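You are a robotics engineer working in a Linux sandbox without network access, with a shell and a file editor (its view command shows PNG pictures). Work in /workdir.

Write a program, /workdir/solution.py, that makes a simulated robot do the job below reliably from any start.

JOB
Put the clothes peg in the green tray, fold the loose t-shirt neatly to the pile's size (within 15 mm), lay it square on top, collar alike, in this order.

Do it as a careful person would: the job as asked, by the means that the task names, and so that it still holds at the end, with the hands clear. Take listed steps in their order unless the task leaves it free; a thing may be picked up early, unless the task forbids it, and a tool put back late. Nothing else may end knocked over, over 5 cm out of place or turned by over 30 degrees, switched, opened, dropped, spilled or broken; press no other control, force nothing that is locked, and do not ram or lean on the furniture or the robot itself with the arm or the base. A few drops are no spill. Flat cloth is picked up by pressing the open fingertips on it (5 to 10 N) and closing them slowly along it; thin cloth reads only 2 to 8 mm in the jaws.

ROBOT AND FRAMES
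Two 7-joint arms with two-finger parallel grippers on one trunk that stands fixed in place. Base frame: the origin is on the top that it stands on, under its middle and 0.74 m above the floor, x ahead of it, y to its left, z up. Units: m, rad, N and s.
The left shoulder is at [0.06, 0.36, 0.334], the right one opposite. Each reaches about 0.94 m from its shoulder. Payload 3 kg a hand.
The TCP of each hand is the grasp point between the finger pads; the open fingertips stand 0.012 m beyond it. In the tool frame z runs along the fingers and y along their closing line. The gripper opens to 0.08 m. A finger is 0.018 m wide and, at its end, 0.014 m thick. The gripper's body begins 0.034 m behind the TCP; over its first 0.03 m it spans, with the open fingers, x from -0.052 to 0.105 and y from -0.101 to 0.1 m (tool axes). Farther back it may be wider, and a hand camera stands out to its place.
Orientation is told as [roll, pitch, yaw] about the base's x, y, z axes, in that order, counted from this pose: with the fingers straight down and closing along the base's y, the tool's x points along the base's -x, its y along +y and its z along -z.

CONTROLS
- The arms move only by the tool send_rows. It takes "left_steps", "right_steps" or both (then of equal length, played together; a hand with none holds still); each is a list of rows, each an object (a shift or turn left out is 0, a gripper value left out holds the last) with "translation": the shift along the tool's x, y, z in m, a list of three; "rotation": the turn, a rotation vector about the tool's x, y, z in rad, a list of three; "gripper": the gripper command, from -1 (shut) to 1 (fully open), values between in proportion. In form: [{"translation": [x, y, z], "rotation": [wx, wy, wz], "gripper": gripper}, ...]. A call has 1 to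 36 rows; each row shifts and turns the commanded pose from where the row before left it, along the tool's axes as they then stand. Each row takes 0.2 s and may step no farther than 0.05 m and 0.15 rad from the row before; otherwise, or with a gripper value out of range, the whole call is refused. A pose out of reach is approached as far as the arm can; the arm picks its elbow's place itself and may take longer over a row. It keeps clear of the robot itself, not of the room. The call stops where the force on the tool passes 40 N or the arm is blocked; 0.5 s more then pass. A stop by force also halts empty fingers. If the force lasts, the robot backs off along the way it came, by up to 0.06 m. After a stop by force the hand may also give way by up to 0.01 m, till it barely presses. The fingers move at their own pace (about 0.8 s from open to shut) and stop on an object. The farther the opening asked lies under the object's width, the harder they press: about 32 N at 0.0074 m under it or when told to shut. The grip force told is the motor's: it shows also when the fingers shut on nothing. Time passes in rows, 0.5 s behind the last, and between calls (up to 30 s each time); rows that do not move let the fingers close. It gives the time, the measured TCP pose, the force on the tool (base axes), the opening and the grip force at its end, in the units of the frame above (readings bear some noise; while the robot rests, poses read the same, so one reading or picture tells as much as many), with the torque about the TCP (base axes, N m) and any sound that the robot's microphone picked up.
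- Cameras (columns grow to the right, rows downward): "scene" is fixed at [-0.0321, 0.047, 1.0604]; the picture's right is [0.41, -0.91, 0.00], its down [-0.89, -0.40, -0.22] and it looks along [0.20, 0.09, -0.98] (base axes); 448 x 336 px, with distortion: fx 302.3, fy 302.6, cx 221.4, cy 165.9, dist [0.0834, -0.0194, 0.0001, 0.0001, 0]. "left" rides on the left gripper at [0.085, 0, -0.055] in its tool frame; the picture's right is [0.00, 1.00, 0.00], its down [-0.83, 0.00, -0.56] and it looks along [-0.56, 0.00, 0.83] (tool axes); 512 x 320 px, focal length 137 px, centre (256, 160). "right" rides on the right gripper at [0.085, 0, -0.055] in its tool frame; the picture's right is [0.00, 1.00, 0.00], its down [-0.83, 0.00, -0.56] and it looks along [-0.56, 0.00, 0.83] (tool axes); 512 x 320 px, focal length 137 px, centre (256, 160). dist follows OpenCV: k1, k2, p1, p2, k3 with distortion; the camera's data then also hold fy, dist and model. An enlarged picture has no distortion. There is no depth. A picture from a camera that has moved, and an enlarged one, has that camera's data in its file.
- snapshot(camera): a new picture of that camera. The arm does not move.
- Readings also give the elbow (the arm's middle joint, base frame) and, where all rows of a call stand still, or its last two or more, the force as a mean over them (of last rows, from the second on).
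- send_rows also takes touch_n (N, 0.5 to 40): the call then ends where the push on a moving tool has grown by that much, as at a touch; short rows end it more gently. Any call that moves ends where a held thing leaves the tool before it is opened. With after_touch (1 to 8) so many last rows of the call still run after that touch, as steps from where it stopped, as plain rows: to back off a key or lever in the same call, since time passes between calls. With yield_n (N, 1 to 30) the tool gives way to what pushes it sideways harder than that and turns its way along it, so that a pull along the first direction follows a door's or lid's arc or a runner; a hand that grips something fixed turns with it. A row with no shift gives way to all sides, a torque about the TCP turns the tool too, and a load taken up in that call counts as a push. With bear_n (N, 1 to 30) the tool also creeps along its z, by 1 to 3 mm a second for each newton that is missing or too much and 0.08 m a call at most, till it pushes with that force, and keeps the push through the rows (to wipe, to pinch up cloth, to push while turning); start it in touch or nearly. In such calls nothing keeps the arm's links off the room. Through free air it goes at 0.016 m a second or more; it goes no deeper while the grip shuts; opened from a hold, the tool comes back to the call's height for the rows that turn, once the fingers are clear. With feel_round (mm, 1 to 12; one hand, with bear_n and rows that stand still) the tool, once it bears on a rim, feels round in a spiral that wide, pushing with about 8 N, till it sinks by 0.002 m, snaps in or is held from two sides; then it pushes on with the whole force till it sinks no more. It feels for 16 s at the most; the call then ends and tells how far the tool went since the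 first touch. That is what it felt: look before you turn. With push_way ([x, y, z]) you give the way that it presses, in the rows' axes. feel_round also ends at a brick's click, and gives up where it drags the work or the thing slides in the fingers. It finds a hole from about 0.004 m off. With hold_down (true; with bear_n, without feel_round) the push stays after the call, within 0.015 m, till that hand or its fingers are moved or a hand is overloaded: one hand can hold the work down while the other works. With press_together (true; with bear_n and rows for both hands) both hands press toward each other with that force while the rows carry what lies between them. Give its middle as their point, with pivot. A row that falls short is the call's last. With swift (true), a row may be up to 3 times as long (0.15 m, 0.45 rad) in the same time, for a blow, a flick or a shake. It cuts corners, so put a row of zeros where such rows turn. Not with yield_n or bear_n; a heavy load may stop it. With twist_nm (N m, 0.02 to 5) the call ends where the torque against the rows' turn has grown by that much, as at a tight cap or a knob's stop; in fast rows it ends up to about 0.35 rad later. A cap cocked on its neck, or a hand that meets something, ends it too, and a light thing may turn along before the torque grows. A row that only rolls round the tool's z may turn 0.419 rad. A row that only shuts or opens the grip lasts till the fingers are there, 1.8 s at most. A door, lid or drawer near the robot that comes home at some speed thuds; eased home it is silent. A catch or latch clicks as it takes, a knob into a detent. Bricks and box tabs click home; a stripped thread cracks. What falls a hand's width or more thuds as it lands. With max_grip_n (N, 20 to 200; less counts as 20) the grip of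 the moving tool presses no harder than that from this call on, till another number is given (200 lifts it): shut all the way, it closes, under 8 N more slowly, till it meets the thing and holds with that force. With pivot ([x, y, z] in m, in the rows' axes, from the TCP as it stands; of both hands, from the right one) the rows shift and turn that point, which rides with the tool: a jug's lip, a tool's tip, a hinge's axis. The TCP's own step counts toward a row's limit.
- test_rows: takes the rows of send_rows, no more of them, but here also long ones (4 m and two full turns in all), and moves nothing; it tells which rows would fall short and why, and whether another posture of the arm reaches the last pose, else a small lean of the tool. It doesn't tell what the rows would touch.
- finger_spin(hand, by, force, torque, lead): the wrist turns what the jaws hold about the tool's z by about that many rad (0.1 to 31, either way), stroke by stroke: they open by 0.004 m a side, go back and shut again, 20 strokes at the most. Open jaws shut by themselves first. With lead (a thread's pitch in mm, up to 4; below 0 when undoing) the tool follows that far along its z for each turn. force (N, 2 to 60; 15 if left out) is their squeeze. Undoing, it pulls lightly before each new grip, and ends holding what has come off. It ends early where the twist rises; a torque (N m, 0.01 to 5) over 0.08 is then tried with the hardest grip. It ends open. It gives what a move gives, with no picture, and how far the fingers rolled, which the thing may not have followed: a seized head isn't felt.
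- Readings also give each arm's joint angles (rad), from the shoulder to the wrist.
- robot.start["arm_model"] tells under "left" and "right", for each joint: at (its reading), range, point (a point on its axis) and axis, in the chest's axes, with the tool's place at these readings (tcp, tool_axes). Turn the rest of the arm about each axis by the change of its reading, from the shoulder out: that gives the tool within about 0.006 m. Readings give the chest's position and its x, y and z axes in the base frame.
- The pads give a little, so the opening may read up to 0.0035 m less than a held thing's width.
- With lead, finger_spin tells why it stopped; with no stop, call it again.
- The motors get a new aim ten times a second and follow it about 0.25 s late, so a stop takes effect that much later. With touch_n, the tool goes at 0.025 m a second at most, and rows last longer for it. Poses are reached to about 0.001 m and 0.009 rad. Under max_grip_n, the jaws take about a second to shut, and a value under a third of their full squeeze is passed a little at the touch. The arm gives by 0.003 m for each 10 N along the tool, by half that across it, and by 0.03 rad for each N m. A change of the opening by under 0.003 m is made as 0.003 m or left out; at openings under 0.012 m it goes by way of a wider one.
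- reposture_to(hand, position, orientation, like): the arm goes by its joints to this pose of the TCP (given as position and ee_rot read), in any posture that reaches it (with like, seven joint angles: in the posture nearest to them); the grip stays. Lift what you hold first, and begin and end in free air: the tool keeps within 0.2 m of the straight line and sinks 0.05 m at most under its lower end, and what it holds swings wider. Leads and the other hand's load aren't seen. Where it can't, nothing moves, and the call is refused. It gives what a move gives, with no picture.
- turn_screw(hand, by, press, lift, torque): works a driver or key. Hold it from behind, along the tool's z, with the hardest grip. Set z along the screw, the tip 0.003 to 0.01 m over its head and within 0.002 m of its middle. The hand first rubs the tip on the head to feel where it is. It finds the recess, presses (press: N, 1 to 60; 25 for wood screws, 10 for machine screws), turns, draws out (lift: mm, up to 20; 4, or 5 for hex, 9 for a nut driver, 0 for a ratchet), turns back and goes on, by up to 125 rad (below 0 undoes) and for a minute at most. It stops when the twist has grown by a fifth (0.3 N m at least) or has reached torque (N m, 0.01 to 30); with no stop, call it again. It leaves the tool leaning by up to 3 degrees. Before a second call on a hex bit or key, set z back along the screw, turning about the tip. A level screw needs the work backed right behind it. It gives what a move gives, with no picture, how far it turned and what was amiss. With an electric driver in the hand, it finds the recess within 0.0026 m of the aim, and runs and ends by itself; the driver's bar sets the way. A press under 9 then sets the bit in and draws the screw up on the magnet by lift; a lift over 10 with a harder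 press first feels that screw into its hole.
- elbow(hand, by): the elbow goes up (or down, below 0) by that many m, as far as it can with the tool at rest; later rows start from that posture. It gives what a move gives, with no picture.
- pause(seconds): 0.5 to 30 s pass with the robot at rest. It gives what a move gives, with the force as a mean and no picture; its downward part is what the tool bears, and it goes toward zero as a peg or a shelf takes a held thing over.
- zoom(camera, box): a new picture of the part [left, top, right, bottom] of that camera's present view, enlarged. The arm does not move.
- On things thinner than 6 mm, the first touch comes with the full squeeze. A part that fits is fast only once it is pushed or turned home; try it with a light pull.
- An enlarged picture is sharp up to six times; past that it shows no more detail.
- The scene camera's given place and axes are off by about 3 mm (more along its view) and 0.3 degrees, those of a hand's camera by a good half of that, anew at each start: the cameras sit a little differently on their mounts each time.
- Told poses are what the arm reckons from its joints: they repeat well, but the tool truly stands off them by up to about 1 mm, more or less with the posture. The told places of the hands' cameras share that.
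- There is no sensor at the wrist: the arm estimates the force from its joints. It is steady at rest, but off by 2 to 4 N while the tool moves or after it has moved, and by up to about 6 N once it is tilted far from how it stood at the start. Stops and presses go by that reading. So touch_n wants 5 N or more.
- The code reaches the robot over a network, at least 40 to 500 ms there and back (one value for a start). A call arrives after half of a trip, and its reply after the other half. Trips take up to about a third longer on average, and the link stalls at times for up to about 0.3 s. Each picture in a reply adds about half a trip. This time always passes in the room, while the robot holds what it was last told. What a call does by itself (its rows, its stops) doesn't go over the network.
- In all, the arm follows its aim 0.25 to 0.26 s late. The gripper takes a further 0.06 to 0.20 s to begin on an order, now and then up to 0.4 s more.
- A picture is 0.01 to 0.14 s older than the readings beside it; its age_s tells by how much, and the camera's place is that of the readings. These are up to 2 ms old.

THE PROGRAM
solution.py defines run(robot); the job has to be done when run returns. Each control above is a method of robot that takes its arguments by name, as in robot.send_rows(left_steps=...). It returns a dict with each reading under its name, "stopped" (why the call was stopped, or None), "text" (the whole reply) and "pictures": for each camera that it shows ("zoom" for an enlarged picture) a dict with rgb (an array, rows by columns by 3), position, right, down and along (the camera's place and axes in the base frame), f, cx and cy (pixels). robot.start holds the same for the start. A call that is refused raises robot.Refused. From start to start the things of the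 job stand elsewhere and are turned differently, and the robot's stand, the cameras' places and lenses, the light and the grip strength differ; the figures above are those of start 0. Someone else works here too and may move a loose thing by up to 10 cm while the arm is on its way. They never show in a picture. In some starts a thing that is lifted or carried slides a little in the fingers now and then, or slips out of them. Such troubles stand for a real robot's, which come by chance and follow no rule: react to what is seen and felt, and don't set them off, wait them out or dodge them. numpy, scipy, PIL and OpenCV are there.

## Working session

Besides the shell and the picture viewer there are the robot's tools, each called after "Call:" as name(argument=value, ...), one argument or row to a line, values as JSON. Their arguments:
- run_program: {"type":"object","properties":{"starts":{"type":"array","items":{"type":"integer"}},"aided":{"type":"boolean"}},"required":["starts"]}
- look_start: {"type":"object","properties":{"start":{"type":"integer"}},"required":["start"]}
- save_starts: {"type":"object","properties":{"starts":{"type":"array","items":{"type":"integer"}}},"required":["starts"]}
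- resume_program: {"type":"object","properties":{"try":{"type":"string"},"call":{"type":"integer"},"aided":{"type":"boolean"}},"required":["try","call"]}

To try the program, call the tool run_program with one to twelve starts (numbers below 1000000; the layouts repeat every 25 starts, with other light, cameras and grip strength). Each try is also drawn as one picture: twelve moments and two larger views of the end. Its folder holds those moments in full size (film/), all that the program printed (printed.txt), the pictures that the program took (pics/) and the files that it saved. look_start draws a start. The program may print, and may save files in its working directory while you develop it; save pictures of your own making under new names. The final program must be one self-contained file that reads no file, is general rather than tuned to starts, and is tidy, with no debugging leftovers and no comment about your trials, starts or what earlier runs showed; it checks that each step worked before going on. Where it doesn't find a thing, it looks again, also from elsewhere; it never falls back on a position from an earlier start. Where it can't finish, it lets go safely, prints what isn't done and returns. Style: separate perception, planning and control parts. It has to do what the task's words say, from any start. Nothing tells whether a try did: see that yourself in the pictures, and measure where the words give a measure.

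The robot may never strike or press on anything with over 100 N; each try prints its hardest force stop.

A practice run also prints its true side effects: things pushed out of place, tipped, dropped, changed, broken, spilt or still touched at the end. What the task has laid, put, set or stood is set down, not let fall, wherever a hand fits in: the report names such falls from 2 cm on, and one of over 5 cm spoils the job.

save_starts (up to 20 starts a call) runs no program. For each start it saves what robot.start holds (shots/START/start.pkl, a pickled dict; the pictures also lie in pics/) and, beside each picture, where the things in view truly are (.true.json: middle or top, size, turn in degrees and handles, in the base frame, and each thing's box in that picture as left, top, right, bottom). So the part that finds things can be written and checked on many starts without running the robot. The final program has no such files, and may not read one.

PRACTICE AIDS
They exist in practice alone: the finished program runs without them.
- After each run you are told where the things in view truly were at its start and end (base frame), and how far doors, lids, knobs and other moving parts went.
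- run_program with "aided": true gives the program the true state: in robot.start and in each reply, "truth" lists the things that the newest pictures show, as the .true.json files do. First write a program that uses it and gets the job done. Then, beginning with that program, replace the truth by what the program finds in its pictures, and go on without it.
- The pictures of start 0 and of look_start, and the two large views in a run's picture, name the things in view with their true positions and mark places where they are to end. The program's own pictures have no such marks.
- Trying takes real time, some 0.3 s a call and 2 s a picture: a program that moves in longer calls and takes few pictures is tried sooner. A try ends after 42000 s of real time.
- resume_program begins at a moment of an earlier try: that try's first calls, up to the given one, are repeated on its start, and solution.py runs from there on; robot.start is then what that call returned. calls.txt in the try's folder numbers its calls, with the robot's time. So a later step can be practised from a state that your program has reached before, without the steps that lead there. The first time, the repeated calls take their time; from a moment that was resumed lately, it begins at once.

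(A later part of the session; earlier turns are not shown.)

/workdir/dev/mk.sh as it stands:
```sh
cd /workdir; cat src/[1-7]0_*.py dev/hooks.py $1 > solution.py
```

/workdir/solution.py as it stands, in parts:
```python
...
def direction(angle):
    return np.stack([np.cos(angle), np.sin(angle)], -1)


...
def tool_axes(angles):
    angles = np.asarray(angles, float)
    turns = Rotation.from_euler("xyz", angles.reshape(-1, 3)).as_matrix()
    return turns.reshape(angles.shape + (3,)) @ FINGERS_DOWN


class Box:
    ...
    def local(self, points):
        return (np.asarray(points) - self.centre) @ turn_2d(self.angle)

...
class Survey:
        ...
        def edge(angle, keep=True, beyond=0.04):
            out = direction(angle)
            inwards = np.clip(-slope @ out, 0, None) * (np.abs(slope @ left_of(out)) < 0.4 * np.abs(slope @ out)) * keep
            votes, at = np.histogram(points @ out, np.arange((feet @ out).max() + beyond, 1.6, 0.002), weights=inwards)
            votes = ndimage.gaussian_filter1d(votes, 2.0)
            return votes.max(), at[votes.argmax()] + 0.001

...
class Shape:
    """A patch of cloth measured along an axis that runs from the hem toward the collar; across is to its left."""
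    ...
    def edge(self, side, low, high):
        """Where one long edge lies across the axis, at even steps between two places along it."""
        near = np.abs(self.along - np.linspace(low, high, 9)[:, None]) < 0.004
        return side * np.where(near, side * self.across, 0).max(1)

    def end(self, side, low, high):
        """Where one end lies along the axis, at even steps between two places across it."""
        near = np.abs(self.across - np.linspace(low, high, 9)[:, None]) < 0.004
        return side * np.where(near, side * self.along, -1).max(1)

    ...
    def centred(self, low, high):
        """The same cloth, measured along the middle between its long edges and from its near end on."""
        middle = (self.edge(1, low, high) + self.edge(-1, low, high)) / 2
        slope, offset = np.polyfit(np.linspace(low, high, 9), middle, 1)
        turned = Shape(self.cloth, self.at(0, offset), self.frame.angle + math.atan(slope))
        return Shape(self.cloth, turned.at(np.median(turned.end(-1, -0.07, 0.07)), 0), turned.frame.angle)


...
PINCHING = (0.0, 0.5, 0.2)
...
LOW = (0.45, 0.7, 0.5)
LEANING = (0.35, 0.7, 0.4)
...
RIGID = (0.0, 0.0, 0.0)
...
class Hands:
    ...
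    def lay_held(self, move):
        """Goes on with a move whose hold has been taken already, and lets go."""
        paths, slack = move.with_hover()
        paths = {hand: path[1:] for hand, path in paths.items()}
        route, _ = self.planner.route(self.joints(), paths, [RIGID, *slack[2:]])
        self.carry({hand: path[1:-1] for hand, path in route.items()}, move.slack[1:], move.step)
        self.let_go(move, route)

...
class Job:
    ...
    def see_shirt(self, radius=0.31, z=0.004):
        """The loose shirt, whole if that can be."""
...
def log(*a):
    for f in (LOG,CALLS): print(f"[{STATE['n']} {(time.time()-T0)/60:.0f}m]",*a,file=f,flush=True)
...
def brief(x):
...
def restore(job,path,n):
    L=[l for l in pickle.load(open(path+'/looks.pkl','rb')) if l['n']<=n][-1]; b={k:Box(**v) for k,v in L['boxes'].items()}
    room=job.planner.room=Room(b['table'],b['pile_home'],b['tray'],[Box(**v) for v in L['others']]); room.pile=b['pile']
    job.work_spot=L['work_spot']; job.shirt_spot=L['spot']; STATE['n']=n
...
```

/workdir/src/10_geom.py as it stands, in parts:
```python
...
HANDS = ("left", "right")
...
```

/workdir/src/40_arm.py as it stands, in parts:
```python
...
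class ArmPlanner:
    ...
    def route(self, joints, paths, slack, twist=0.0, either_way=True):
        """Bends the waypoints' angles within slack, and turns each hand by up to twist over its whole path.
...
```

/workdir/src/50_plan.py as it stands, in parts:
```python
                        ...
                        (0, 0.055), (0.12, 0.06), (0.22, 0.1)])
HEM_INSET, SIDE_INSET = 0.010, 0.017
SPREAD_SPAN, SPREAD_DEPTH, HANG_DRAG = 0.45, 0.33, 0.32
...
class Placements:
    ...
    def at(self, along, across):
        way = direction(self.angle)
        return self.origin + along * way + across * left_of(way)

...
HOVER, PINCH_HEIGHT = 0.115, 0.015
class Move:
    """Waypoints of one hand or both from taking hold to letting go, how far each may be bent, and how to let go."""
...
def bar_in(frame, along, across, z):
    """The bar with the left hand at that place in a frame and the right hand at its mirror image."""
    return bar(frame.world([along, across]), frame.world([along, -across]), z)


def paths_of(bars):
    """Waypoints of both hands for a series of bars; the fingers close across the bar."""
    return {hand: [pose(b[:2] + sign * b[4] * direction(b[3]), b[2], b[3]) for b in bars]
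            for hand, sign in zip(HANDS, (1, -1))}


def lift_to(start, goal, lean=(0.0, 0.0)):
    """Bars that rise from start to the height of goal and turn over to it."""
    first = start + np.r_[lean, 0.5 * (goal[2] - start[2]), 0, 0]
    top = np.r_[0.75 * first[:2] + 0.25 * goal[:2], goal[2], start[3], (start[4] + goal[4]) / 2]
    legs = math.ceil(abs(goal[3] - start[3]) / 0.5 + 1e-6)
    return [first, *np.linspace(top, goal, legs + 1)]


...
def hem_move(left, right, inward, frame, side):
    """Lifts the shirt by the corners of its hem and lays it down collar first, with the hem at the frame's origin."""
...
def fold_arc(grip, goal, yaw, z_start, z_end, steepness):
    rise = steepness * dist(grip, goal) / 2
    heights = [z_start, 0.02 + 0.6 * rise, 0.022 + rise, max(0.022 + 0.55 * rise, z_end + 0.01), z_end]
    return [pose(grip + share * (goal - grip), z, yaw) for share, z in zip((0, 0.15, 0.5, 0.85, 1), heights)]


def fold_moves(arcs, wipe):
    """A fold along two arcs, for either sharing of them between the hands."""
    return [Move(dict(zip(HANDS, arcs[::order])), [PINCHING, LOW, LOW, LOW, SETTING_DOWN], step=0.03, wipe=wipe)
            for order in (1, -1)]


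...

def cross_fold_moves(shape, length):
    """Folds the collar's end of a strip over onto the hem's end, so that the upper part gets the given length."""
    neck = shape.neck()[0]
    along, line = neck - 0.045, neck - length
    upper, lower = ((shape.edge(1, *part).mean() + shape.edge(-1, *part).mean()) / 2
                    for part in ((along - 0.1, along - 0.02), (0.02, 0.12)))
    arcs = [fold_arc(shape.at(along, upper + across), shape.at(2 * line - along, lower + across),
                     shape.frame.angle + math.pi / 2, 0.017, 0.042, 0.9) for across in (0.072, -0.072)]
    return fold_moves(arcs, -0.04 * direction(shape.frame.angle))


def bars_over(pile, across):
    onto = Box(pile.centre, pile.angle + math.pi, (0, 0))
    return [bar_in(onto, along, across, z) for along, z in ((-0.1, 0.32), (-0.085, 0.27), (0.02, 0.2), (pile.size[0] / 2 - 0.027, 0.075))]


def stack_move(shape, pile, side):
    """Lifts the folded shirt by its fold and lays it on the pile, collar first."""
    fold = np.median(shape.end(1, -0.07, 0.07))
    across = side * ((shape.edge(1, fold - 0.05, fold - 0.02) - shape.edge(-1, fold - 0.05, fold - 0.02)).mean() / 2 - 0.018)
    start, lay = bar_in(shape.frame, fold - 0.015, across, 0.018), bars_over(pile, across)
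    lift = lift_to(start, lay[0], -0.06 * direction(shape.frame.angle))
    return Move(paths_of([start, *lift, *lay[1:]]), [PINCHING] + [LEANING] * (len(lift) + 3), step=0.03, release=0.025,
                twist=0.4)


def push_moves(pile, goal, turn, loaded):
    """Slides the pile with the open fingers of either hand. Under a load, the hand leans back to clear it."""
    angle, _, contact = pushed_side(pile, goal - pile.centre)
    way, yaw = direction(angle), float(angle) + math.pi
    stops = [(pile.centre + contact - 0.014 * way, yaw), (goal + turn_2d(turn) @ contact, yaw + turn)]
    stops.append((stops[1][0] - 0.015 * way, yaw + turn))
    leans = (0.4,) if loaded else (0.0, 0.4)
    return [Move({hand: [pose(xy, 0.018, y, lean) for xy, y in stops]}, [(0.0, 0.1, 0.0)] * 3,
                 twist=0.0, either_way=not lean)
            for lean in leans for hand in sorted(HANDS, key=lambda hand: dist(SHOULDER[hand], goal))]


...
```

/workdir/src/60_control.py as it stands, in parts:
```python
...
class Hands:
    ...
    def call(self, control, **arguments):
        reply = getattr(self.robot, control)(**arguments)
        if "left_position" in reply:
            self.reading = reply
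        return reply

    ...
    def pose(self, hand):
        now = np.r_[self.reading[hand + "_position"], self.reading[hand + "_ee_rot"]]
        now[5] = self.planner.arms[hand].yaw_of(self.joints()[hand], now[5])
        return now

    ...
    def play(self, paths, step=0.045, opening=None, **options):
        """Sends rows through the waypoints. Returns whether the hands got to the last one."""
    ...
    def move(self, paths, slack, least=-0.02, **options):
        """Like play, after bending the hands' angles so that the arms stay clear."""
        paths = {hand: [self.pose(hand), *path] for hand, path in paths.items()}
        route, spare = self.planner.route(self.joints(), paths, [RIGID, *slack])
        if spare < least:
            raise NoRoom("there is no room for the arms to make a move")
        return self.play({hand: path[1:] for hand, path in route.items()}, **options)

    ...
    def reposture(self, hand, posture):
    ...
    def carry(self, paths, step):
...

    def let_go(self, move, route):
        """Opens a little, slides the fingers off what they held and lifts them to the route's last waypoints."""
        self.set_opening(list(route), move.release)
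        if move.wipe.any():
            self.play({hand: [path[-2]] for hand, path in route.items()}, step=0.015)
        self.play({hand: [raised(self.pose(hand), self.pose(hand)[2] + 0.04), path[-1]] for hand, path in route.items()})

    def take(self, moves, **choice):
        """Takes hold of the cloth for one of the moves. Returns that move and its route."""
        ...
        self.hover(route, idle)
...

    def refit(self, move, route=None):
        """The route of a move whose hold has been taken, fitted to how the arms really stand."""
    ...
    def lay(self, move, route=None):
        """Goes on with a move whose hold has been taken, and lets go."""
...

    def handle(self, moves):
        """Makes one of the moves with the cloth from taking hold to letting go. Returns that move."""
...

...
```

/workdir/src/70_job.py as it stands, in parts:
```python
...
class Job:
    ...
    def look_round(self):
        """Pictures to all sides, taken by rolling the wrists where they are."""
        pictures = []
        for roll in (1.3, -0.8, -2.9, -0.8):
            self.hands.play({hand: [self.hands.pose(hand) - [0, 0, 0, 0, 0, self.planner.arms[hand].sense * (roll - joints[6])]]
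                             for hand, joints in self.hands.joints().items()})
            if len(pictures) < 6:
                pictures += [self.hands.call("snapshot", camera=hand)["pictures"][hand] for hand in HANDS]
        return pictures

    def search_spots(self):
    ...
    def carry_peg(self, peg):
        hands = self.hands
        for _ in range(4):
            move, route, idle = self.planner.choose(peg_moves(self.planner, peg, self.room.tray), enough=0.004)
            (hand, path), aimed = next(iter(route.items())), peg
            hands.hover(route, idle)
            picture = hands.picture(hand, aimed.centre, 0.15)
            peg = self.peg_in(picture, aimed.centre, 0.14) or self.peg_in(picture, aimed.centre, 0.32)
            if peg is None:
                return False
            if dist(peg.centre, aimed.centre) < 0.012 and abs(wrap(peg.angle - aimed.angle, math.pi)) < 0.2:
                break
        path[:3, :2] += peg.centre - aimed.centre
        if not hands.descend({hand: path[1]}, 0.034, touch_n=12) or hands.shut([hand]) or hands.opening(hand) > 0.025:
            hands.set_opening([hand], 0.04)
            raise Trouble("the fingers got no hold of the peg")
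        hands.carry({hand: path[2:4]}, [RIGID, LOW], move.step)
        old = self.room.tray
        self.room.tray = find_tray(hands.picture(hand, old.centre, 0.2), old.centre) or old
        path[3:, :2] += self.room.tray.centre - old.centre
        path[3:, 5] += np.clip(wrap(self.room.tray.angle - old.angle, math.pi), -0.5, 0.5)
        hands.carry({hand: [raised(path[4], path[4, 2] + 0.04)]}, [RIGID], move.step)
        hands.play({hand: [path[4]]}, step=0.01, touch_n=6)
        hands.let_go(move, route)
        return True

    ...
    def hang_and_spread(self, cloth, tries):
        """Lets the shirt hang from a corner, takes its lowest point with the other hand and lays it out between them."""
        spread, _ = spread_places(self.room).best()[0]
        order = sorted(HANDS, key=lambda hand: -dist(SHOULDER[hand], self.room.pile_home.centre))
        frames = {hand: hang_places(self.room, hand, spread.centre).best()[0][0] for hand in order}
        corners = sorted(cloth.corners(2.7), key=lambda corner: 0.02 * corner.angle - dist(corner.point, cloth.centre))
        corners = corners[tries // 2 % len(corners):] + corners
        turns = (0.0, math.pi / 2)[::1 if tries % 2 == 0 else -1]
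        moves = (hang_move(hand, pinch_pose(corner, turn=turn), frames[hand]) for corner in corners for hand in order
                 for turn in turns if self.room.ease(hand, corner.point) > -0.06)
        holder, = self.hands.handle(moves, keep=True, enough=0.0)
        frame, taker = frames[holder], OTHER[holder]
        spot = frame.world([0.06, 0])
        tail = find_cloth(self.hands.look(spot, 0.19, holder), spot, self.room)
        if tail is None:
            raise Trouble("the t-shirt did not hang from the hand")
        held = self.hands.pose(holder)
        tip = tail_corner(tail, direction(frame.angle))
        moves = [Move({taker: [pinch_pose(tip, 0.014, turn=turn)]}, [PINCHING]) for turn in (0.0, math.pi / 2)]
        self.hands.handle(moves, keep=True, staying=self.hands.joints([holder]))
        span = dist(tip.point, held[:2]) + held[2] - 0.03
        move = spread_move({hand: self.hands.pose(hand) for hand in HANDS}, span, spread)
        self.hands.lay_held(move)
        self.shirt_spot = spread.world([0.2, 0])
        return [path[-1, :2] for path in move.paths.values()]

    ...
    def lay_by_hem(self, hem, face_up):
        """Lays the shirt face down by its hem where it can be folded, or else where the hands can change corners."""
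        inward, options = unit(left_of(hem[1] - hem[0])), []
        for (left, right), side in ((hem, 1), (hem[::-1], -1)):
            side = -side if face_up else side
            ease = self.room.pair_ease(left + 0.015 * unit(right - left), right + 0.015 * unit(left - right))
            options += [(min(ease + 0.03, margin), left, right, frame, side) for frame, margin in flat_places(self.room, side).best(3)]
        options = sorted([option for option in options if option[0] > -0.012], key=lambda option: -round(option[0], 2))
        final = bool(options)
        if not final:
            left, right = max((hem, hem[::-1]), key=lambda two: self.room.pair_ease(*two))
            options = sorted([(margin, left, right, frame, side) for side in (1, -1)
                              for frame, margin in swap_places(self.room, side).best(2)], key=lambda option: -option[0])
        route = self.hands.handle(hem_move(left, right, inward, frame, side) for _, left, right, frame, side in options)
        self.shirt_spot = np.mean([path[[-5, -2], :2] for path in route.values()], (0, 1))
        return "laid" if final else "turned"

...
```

```bash
cd /workdir; cat dev/hooks.py; cat dev/fake.py; cat dev/all.sh dev/lg.sh
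```

```text
# ---- dev hooks
import os, sys, time, pickle, traceback, copy
LOG=open('log.txt','w'); CALLS=open('calllog.txt','w'); T0=time.time(); STATE={'n':0,'truth':None,'looks':[]}
np.set_printoptions(precision=3,suppress=True,linewidth=200)
def startno(): return int(os.getcwd().split('start')[-1].split('_')[0])
def log(*a):
    for f in (LOG,CALLS): print(f"[{STATE['n']} {(time.time()-T0)/60:.0f}m]",*a,file=f,flush=True)
def truth_of(r,name):
    return [t for t in (r.get('truth') or []) if isinstance(t,dict) and t.get('name')==name]
class LogRobot:
    def __init__(s,r): s.r=r; s.start=r.start; s.Refused=r.Refused; s.t=time.process_time()
    def __getattr__(s,name):
        def call(**k):
            t=time.time(); cpu=time.process_time()-s.t
            try: r=getattr(s.r,name)(**k)
            except s.r.Refused as e:
                log(f'{name} REFUSED {str(e)[:200]}'); s.t=time.process_time(); raise
            STATE['n']+=1; s.t=time.process_time(); n=len(k.get('left_steps') or k.get('right_steps') or [])
            w=lambda *a:print(*a,file=CALLS,flush=True)
            w(f'#{STATE["n"]} {name} {k.get("hand") or k.get("camera") or n} cpu {cpu:.1f} real {time.time()-t:.1f}s t={r.get("time_s")}')
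            if r.get('stopped'): log('STOPPED',name,r['stopped'])
            if 'left_position' in r:
                for h in HANDS:
                    if h==k.get('hand') or h+'_steps' in k: w(f'    {h} p={r.get(h+"_position")} rot={r.get(h+"_ee_rot")} F={r.get(h+"_force")} w={r.get(h+"_gripper_width")} g={r.get(h+"_grasp_force")} J={r[h+"_joint angles"]}')
            extra=[l for l in r['text'].split('\n') if l and not l.startswith(('left_','right_','time_s','chest','left joints','right joints','taken','stops so far')) and 'times; it has' not in l]
            if extra: w('    TEXT',' | '.join(extra)[:400])
            for c in truth_of(r,'orange t-shirt')[:1]:
                STATE['truth']=c
                if name=='zoom': w('    TRUTH',c)
            return r
        return call
def brief(x):
    if isinstance(x,Box): return f'Box({x.centre},{math.degrees(x.angle):.0f},{x.size})'
    if isinstance(x,Cloth): return f'Cloth({x.centre},area {x.size:.3f},print {x.shows_print},whole {x.whole})'
    if isinstance(x,Shape): return f'Shape({brief(x.frame)})'
    if isinstance(x,Corner): return f'Corner({x.point},{x.angle:.1f})'
    if isinstance(x,(list,tuple)): return '('+','.join(map(brief,x[:4]))+')'
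    if isinstance(x,dict) or callable(x) or isinstance(x,(Job,Hands,Room)) or hasattr(x,'__next__'): return ''
    if isinstance(x,Move): return 'Move'
    return f'{x:.3f}' if isinstance(x,float) else str(x)
def traced(f,enter=True):
    def g(*a,**k):
        if enter: log('>',f.__name__,*map(brief,a))
        try: r=f(*a,**k)
        except Trouble as e: log('!',f.__name__,e); raise
        if r is not None or not enter: log('<',f.__name__,brief(r))
        return r
    return g
for _n in 'carry_peg slide_pile hang_and_spread spread_by lay_by_hem stack'.split(): setattr(Job,_n,traced(getattr(Job,_n)))
for _n in 'see_pile peg_is_in_tray peg_in lay_flat fold_shirt'.split(): setattr(Job,_n,traced(getattr(Job,_n),False))
Hands.set_down=traced(Hands.set_down); parking_spot=traced(parking_spot,False)
_find_cloth=find_cloth
def find_cloth(picture,spot,room,z=0.004):
    c=_find_cloth(picture,spot,room,z); job=STATE['job']
    STATE['looks'].append(dict(n=STATE['n'],spot=spot,z=z,truth=STATE['truth'],boxes={k:vars(getattr(room,k)).copy() for k in ('table','pile','pile_home','tray')},others=[vars(b) for b in room.others],work_spot=job.work_spot,stage=sys._getframe(2).f_code.co_name))
    pickle.dump(STATE['looks'],open('looks.pkl','wb')); log('cloth',brief(c),'hem',c and brief(c.hem()))
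    return c
_flat=lies_flat
def lies_flat(s,t):
    r=_flat(s,t); log('flat?',r,brief(s),'neck',np.array(s.neck()),'sides',np.array([[sd*s.edge(sd,*p).mean() for p in ((0.03,0.1),(0.1,0.2),(0.27,0.34))] for sd in (1,-1)]).ravel()); return r
_route=ArmPlanner.route; _choose=ArmPlanner.choose
def why(s,joints,route):
    sp=s.rehearse(joints,{h:cut(p[None],steps_needed(route.values(),0.07,0.35)) for h,p in route.items()})[0]
    names=['wall','foot','pole','obase','base','low','under','limit']
    for t,n in zip(s.room.things(),['pile','tray']+['sign']*9): names+=[n]*(1+(t.height>0.08))
    names=[h[0]+'.'+n for h in [h for h in joints if h not in route]+list(route) if h in route for n in names+['reach']]+['arms']
    at=np.cumsum(steps_needed(route.values(),0.07,0.35))
    return ' '.join(f'{names[i]}@{np.searchsorted(at,sp[:,i].argmin())+1}/{len(at)}:{sp[:,i].min():.3f}' for i in np.argsort(sp.min(0))[:2] if sp[:,i].min()<0.008)
def _r(s,joints,*a,**k):
    r=_route(s,joints,*a,**k); STATE.setdefault('sp',[]).append(round(r[1],3))
    if r[1]<0.008: print('    route',sys._getframe(1).f_code.co_name,why(s,joints,r[0]),file=CALLS)
    return r
def _c(s,*a,**k):
    STATE['sp']=[]
    try: r=_choose(s,*a,**k)
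    except Trouble: log('choose FAILED',STATE['sp']); raise
    log('choose',STATE['sp'][-6:],len(STATE['sp']),{h:(p[1,:2].round(3).tolist(),p[-2,:2].round(3).tolist()) for h,p in r[1].items()}); return r
ArmPlanner.route=_r; ArmPlanner.choose=_c
_shut=Hands.shut
def _s(s,hands):
    r=_shut(s,hands); log('shut',{h:s.opening(h) for h in hands}); return r
Hands.shut=_s
def restore(job,path,n):
    L=[l for l in pickle.load(open(path+'/looks.pkl','rb')) if l['n']<=n][-1]; b={k:Box(**v) for k,v in L['boxes'].items()}
    room=job.planner.room=Room(b['table'],b['pile_home'],b['tray'],[Box(**v) for v in L['others']]); room.pile=b['pile']
    job.work_spot=L['work_spot']; job.shirt_spot=L['spot']; STATE['n']=n
def run(robot):
    if 'arm_model' not in robot.start: robot.start['arm_model']=pickle.load(open(f'/workdir/shots/{startno()%25}/start.pkl','rb'))['arm_model']
    robot=LogRobot(robot); job=STATE['job']=Job(robot)
    try: experiment(job)
    except (Trouble,robot.Refused) as e: log('GAVE UP',e); print('Not done',job.undone,e)
    except Exception: log(traceback.format_exc()); print('CRASH'); return
    job.finish(); log('END')
def experiment(job): job.do()
_move=Hands.move
def _m(s,paths,slack,**k):
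    try: return _move(s,paths,slack,**k)
    except NoRoom:
        P={h:np.array([s.pose(h),*p]) for h,p in paths.items()}; c=steps_needed(P.values(),0.07,0.35)
        sp=s.planner.rehearse(s.joints(),{h:cut(p[None],c) for h,p in P.items()})[0]; log('NOROOM',sp.min(0),sp.argmin(0),P); raise
Hands.move=_m
_transit=ArmPlanner.transit
def _t(s,joints,goals,barred,least):
    r=_transit(s,joints,goals,barred,least)
    if r is None:
        log('TRANSIT',least,{h:s.arms[h].pose_at(q) for h,q in joints.items()},{h:s.arms[h].pose_at(q) for h,q in goals.items()},len(barred)); pickle.dump((joints,goals),open('transit.pkl','wb'))
    return r
ArmPlanner.transit=_t
import os,sys,pickle,glob,traceback
sys.path.insert(0,'/workdir/dev')
start=int(sys.argv[1]); flip=len(sys.argv)>2
os.makedirs(f'/tmp/fake/999_start{start}',exist_ok=True); os.chdir(f'/tmp/fake/999_start{start}')
exec(open('/workdir/solution.py').read())
from util import loadpic
from truthroom import truth_room
S=pickle.load(open(f'/workdir/shots/{start%25}/start.pkl','rb')); TR=truth_room(start)
arms={h:Arm(h,S['arm_model'][h],np.array([0,0,0.334])) for h in HANDS}
d=glob.glob(f'/workdir/runs/0[23][90]_start{200+start%25}')
real={f.split('/')[-1][:-4]:loadpic(f) for f in sorted(glob.glob(d[0]+'/pics/00*.png'))} if d else {}
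queue=[real[k] for k in real if not k.startswith('000')][:6]
OUT=np.array([(0,0.159),(0.25,0.159),(0.25,0.2),(0.33,0.24),(0.385,0.15),(0.43,0.053),(0.422,0)]); OUT=np.r_[OUT,OUT[::-1]*[1,-1]].astype('f4')
M=np.array([(a,b) for a in np.arange(0,0.44,0.004) for b in np.arange(-0.24,0.241,0.004) if cv2.pointPolygonTest(OUT,(a,b),False)>=0])
class R:
    class Refused(Exception): pass
    def __init__(s):
        s.q={h:np.array(S[h+'_joint angles']) for h in arms}; s.w={h:0.08 for h in arms}; s.held={}; s.trail={}
        a=heading(TR['along']); s.table=Box(TR['along']*(TR['s0']+TR['s1'])/2+TR['back']*(TR['front_t']+TR['back_t'])/2,a,(TR['s1']-TR['s0'],TR['back_t']-TR['front_t']))
        s.pile=Box(TR['pile']['centre'][:2],math.radians(TR['pile']['yaw']+90),(0.229,0.189),0.042); s.home=s.pile.centre.copy()
        s.tray=Box(TR['tray']['centre'][:2],math.radians(TR['tray']['yaw']),(0.13,0.10),0.028); s.sign=Box(TR['sign'],a,(0.21,0.117),0.134)
        s.peg=Box(TR['peg']['centre'][:2],math.radians(TR['peg']['yaw']),PEG_SIZE,0.014)
        c=np.array(TR['heap']['centre'][:2]); tip=np.array(TR['heap']['own_corners'][3][:2]); s.sign1=(1 if flip else -1)*(1 if s.pile.centre[1]>0 else 1)
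        g=dist(M,(0.33,0.24*s.sign1)); rnd=np.random.default_rng(0); u=unit(c-tip)
        s.W=np.where((g<0.08)[:,None],tip+g[:,None]*direction(heading(u)+rnd.uniform(-.7,.7,len(g))),c+0.01*u+0.095*np.sqrt(rnd.random((len(g),1)))*direction(rnd.uniform(0,7,len(g))))
        s.up=False; s.z=0.003; s.start={**S,**s.rep()}
        if real: s.start['pictures']={k:real['000_'+k] for k in ('scene','left','right')}
    def tcp(s,h): return arms[h].forward(s.q[h])[2:]
    def rep(s):
        r=dict(text='',stopped=None)
        for h in arms:
            p,A=s.tcp(h); r[h+'_position']=p.round(4); r[h+'_ee_rot']=Rotation.from_matrix(A@FINGERS_DOWN).as_euler('xyz').round(3); r[h+'_joint angles']=s.q[h].round(3); r[h+'_force']=[0,0,0]
            r[h+'_gripper_width']=0.004 if h in s.held else s.w[h]; r[h+'_grasp_force']=30*(s.w[h]<0.003)
        return r
    def release(s):
        hs=list(s.held); T={h:np.array(s.trail[h]) for h in hs}; top=max(t[:,2].max() for t in T.values()); t0=T[hs[0]]
        if s.held[hs[0]]=='peg': s.peg=Box(t0[-1,:2],s.tray.angle,PEG_SIZE,0.014)
        elif len(hs)==2:
            a,b=[T[h][-1,:2] for h in hs]; a0,b0=[T[h][0,:2] for h in hs]; e=unit(b-a); n=left_of(e); n=n*np.sign(n@(t0[-5,:2]-a))
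            if top>0.28 and t0[-1,2]<0.05:
                ma,mb=[M[s.held[h]] for h in hs]; me=unit(mb-ma); mn=left_of(me); off=(M-ma)@mn; sg=np.sign(off.mean()); off=off*sg
                s.W=(a+b)/2+((M-(ma+mb)/2)@me)[:,None]*e+np.where(off<-0.025,-off,off)[:,None]*n; s.up=sg*(left_of(e)@n)<0; s.z=0.003
            elif top>0.28: s.W=(s.W-(a0+b0)/2)@turn_2d(heading(b-a)-heading(b0-a0)).T+(a+b)/2-0.012*n; s.z=0.06
            else:
                m=(a+a0)/2; n=left_of(unit((b+b0)/2-m)); n=n*np.sign(n@(a0-a)); o=(s.W-m)@n; s.W=s.W-2*np.maximum(o,0)[:,None]*n
        else: s.W=t0[-1,:2]+(s.W-s.W.mean(0))*0.4
        s.held={}
    def send_rows(s,**k):
        for i in range(len(k.get('left_steps') or k['right_steps'])):
            for h in arms:
                if h+'_steps' not in k: continue
                row=k[h+'_steps'][i]; p0,A=s.tcp(h)
                assert np.linalg.norm(row.get('rotation',[0]))<=0.15 and np.linalg.norm(row.get('translation',[0]))<=0.05
                p=p0+A@np.array(row.get('translation',[0,0,0])); s.q[h]=arms[h].follow(s.q[h],p,A@Rotation.from_rotvec(row.get('rotation',[0,0,0])).as_matrix())
                if h in s.held: s.trail[h].append(p)
                if p[2]<0.03 and s.w[h]>0.06 and s.pile.gap(p[:2])<0.009:
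                    sh=(p-p0)[:2]*min(1,(0.009-s.pile.gap(p[:2]))/max(1e-6,dist(p,p0))); s.pile.centre=s.pile.centre+sh; s.W=s.W+sh*(s.z>0.05)
                if 'gripper' in row:
                    assert -1<=row['gripper']<=1
                    s.w[h]=(row['gripper']+1)*0.04
                    if s.w[h]>0.01 and h in s.held and p[2]<0.12 and dist(p,s.trail[h][0])>0.01: s.release()
                    elif s.w[h]<0.003 and h not in s.held:
                        if dist(p[:2],s.peg.centre)<0.012: s.held[h]='peg'
                        elif dist(s.W,p[:2]).min()<0.01: s.held[h]=int(np.argmin(dist(s.W,p[:2])-0.1*dist(M,(0.22,0))))
                        s.trail[h]=[p]
        if len(s.held)==1:
            (h,i),=s.held.items()
            if i!='peg' and s.trail[h][-1][2]>0.15 and h+'_steps' in k:
                p=s.trail[h][-1]; e=unit(p[:2]-s.trail[h][-3][:2]); g=dist(M,M[i]); L=g.max()
                s.W=p[:2]-np.maximum(g-0.23,0)[:,None]*e+np.minimum(0.06,L-g)[:,None]*np.sin(M[:,:1]*900+M[:,1:]*700)*left_of(e)
        return s.rep()
    def reposture_to(s,hand,position,orientation,like): s.q[hand]=np.array(like); return s.rep()
    def render(s,camera,box):
        p,A=s.tcp(camera); k=min(512/(box[2]-box[0]),320/(box[3]-box[1]))
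        pic=dict(position=p+A@[0.085,0,-0.055],right=A@[0,1,0],down=A@unit([-0.83,0,-0.56]),along=A@unit([-0.56,0,0.83]),f=137*k,cx=(256-box[0])*k,cy=(160-box[1])*k)
        im=np.full((int((box[3]-box[1])*k),int((box[2]-box[0])*k),3),70,'u1'); pic['rgb']=im
        def px(P):
            r=P-pic['position']; z=np.maximum(r@pic['along'],0.02); return np.c_[pic['cx']+pic['f']*(r@pic['right'])/z,pic['cy']+pic['f']*(r@pic['down'])/z].round().astype('i4')
        def prism(c,z0,z1,col): cv2.fillConvexPoly(im,cv2.convexHull(px(np.vstack([np.insert(c,2,z,axis=1) for z in (z0,z1)]))),col)
        yy,xx=np.mgrid[:im.shape[0],:im.shape[1]]; ray=pic['along']+(xx-pic['cx'])[...,None]/pic['f']*pic['right']+(yy-pic['cy'])[...,None]/pic['f']*pic['down']
        im[s.table.gap(pic['position'][:2]+ray[...,:2]*(pic['position'][2]/np.maximum(-ray[...,2],1e-3))[...,None])<0]=190
        prism(s.tray.corners(),0.02,0.028,(50,110,60)); 
        if 'peg' not in s.held.values(): prism(s.peg.corners(),0.004,0.014,(190,150,110))
        prism(s.pile.world(np.array([(-.114,.094),(.09,.094),(.114,.05),(.114,-.05),(.09,-.094),(-.114,-.094)])),0.015,0.025,(200,100,40))
        rad=max(1,int(round(0.003*pic['f']/pic['position'][2])))
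        for q in px(np.insert(s.W,2,s.z,axis=1)): cv2.circle(im,tuple(map(int,q)),rad,(200,100,40),-1)
        if s.up:
            for q in px(np.insert(s.W[dist(M,(0.28,0))<0.03],2,s.z,axis=1)): cv2.circle(im,tuple(map(int,q)),rad,(230,230,230),-1)
        return pic
    def snapshot(s,camera): return dict(text='',pictures={camera:queue.pop(0) if queue else s.render(camera,[0,0,512,320])})
    def zoom(s,camera,box):
        pic=s.render(camera,box); cv2.imwrite(f'{STATE["n"]+1:03d}.png',pic['rgb'][:,:,::-1]); return dict(text='',pictures={'zoom':pic})
r=R(); Survey.other_things=lambda *a:[r.sign]; run(r)
b=box_around(r.W,r.pile.angle); print(start,'calls',STATE['n'],'cpu %.0f'%time.process_time(),'pile off %.3f'%dist(r.pile.centre,r.home),'shirt',r.pile.local(b.centre),b.size,'peg',r.tray.gap(r.peg.centre)<0)
cd /workdir/dev; export OMP_NUM_THREADS=1 OPENBLAS_NUM_THREADS=1
for n in ${L:-0 1 2 3 4 5 6 7 8 9 10 11 12 13 14 15 16 17 18 19 20 21 23 24}; do echo $n; done | xargs -P2 -I{} sh -c "timeout ${T:-90} python fake.py {} $1 2>&1 | tr '\n' ' ' | cut -c1-230; echo"
# compact log: sh lg.sh dir [from-line-pattern]
grep -v 'peg_in\|slide_pile\|set_down\|carry_peg\|peg_is_in_tray True' $1/log.txt | awk '{k=$0; sub(/^\[[0-9]+ [0-9]+m\] /,"",k); if(k==p){c++} else {if(c)print "   x"c+1; c=0; print} p=k}' | sed 's/it found no way there; nothing moved//; s/the commanded pose.*//; s/,whole True//; s/ hem None//; s/cloth Cloth/C/; s/> hang_and_spread.*/> HANG/; s/> lay_by_hem.*/> HEM/; s/> spread_by.*/> SPREAD/; s/< hang_and_spread.*//; s/left/L/g; s/right/R/g; s/  */ /g; s/0\././g' | tr -d "'" | grep -v '^\[[0-9]* [0-9]*m\] *$' | cut -c1-${W:-140}
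```

```bash
cd /workdir; python - <<'E'
import re
p='src/70_job.py'; s=open(p).read()
s=s.replace("""        hands.carry({hand: path[2:4]}, [RIGID, LOW], move.step)
""","""        hands.carry({hand: path[2:4]}, move.step)
""")
s=s.replace("""path[4, 2] + 0.04)]}, [RIGID], move.step)""","""path[4, 2] + 0.04)]}, move.step)""")
s=s.replace("""        holder, = self.hands.handle(moves, keep=True, enough=0.0)
""","""        move, route = self.hands.take(moves, enough=0.0)
        (holder, path), = self.hands.refit(move, route).items()
        self.hands.carry({holder: path[:2]}, move.step)
        self.hands.shake(holder)
        self.hands.carry({holder: path[2:-2]}, move.step)
""")
s=s.replace("""        self.hands.handle(moves, keep=True, staying=self.hands.joints([holder]))
""","""        self.hands.take(moves, staying=self.hands.joints([holder]))
""")
s=s.replace("self.hands.lay_held(move)","self.hands.lay(move)")
s=s.replace("""        route = self.hands.handle(hem_move(left, right, inward, frame, side) for _, left, right, frame, side in options)
        self.shirt_spot = np.mean([path[[-5, -2], :2] for path in route.values()], (0, 1))
""","""        move = self.hands.handle(hem_move(left, right, inward, frame, side) for _, left, right, frame, side in options)
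        self.shirt_spot = np.mean([path[[-4, -1], :2] for path in move.paths.values()], (0, 1))
""")
s=s.replace("""        pictures = []
        for roll in (1.3, -0.8, -2.9, -0.8):
            self.hands.play({hand: [self.hands.pose(hand) - [0, 0, 0, 0, 0, self.planner.arms[hand].sense * (roll - joints[6])]]
                             for hand, joints in self.hands.joints().items()})
            if len(pictures) < 6:
                pictures += [self.hands.call("snapshot", camera=hand)["pictures"][hand] for hand in HANDS]
        return pictures
""","""        pictures = []
        for hand, roll in itertools.product(HANDS, (1.3, -0.8, -2.85)):
            if self.hands.reposture(hand, np.r_[self.hands.joints()[hand][:6], roll]):
                pictures.append(self.hands.call("snapshot", camera=hand)["pictures"][hand])
        return pictures
""")
open(p,'w').write(s)
E
grep -n "POST_POLE" dev/*.py | cut -c1-120; cat dev/lib.py | cut -c1-220; cat dev/sheet3.py | cut -c1-260; sed -n 125,160p runs/031_start13/calls.txt | cut -c1-110
```

```text
dev/ev.py:12:                    print('     ',h[0],t,q,'wall %.3f@%d'%(w.min(),w.argmin()),'pole %.3f'%(dist(b[:,:2],PO
dev/ev2.py:15:        v=dict(arms=g.min(),wall=(room.wall_gap(b[:,:2])-BALL_RADII).min(),foot=col(b,POST_FOOT,0.1).min()
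import sys,time,glob,os; sys.path.insert(0,'/workdir/dev')
exec(''.join(open(f).read() for f in sorted(glob.glob('/workdir/src/[1-7]0_*.py'))))
from util import topview,loadpic,grid,pickle,json
from truthroom import truth_room
np.set_printoptions(precision=3,suppress=True,linewidth=200)
def true_room(n):
    r=truth_room(n); a=heading(r['along'])
    table=Box(r['along']*(r['s0']+r['s1'])/2+r['back']*(r['front_t']+r['back_t']+0.015)/2,a,(r['s1']-r['s0'],r['back_t']+0.015-r['front_t']))
    return Room(table,Box(r['pile']['centre'][:2],math.radians(r['pile']['yaw']+90),(0.229,0.189),0.042),Box(r['tray']['centre'][:2],math.radians(r['tray']['yaw']),(0.13,0.10),0.028),[Box(r['sign'],a,(0.21,0.117),0.134)]
def load_arms(n):
    m=pickle.load(open(f'/workdir/shots/{n%25}/start.pkl','rb'))['arm_model']
    return {h:Arm(h,m[h],np.array([0,0,0.334])) for h in HANDS}
def room_of(L):
    b={k:Box(**v) for k,v in L['boxes'].items()}; room=Room(b['table'],b['pile_home'],b['tray'],[Box(**v) for v in L['others']]); room.pile=b['pile']; return room
def looks_of(d):
    """looks with their pictures"""
    zs=[int(l.split()[0][1:]) for l in open(d+'/calllog.txt') if l.startswith('#') and l.split()[1]=='zoom']
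    pics=dict(zip(zs,sorted(glob.glob(d+'/pics/*_zoom.png'),key=lambda f:int(os.path.basename(f).split('_')[0]))))
    return [(L,pics[L['n']]) for L in pickle.load(open(d+'/looks.pkl','rb')) if L['n'] in pics]
def tile(L,f,half=0.33,N=220,mark=None,centre=None,text=''):
    p=loadpic(f); c=find_cloth(p,L['spot'],room_of(L),L['z']); cx,cy=centre if centre is not None else c.centre; res=2*half/N
    im=np.ascontiguousarray(topview(p,cx-half,cx+half,cy-half,cy+half,res,L['z'])[:N,:N,::-1]); px=lambda q:(int((cy+half-q[1])/res),int((cx+half-q[0])/res))
    t=L['truth']
    if t:
        for q,col in zip(t['own_corners']+[t['neck']],[(255,0,0)]*2+[(0,160,0)]*2+[(255,0,255)]): cv2.circle(im,px(q),3,col,-1)
    if mark: mark(im,px,c)
    cv2.putText(im,f"{f.split('start')[1].split('/')[0]}:{L['n']} {text}",(2,12),0,0.45,(0,0,0),1); return im
from lib import *
run=sys.argv[1]; ims=[]; N=280
for s in sys.argv[2].split(','):
    d=f'/workdir/runs/{run}_start{s}'; LL=looks_of(d); i=[k for k,(L,f) in enumerate(LL) if L['stage']=='fold_shirt']
    row=[tile(L,f,h,N) for (L,f),h in zip(LL[i[0]-1:i[-1]+1],(0.3,0.28,0.26,0.17))]
    f=sorted(glob.glob(d+'/pics/*_zoom.png'))[-1]; L=LL[-1][0]; c=L['boxes']['pile_home']['centre']
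    row.append(np.ascontiguousarray(topview(loadpic(f),c[0]-.17,c[0]+.17,c[1]-.17,c[1]+.17,.34/N,0.06)[:N,:N,::-1]))
    ims+=row+[row[0]*0]*(5-len(row))
cv2.imwrite('a.png',grid(ims,5))
125 276.6 s send_rows
126 281.0 s send_rows
127 282.4 s send_rows
128 283.8 s send_rows
129 285.8 s send_rows
130 287.5 s send_rows
131 288.7 s send_rows
132 293.0 s reposture_to
133 297.6 s reposture_to
134 298.0 s snapshot
135 298.5 s zoom
136 301.6 s reposture_to
137 305.5 s reposture_to
138 308.7 s send_rows
139 310.1 s send_rows
140 313.1 s send_rows
141 314.1 s send_rows
142 315.5 s send_rows
143 316.7 s send_rows
144 319.4 s send_rows
145 324.8 s send_rows
146 330.6 s send_rows
147 332.6 s send_rows
148 336.0 s send_rows
149 337.5 s send_rows
150 338.7 s send_rows
151 340.1 s send_rows
152 341.6 s send_rows
153 343.9 s reposture_to
154 348.3 s reposture_to
155 348.6 s snapshot
156 349.0 s zoom
157 351.8 s send_rows
158 353.0 s send_rows
```

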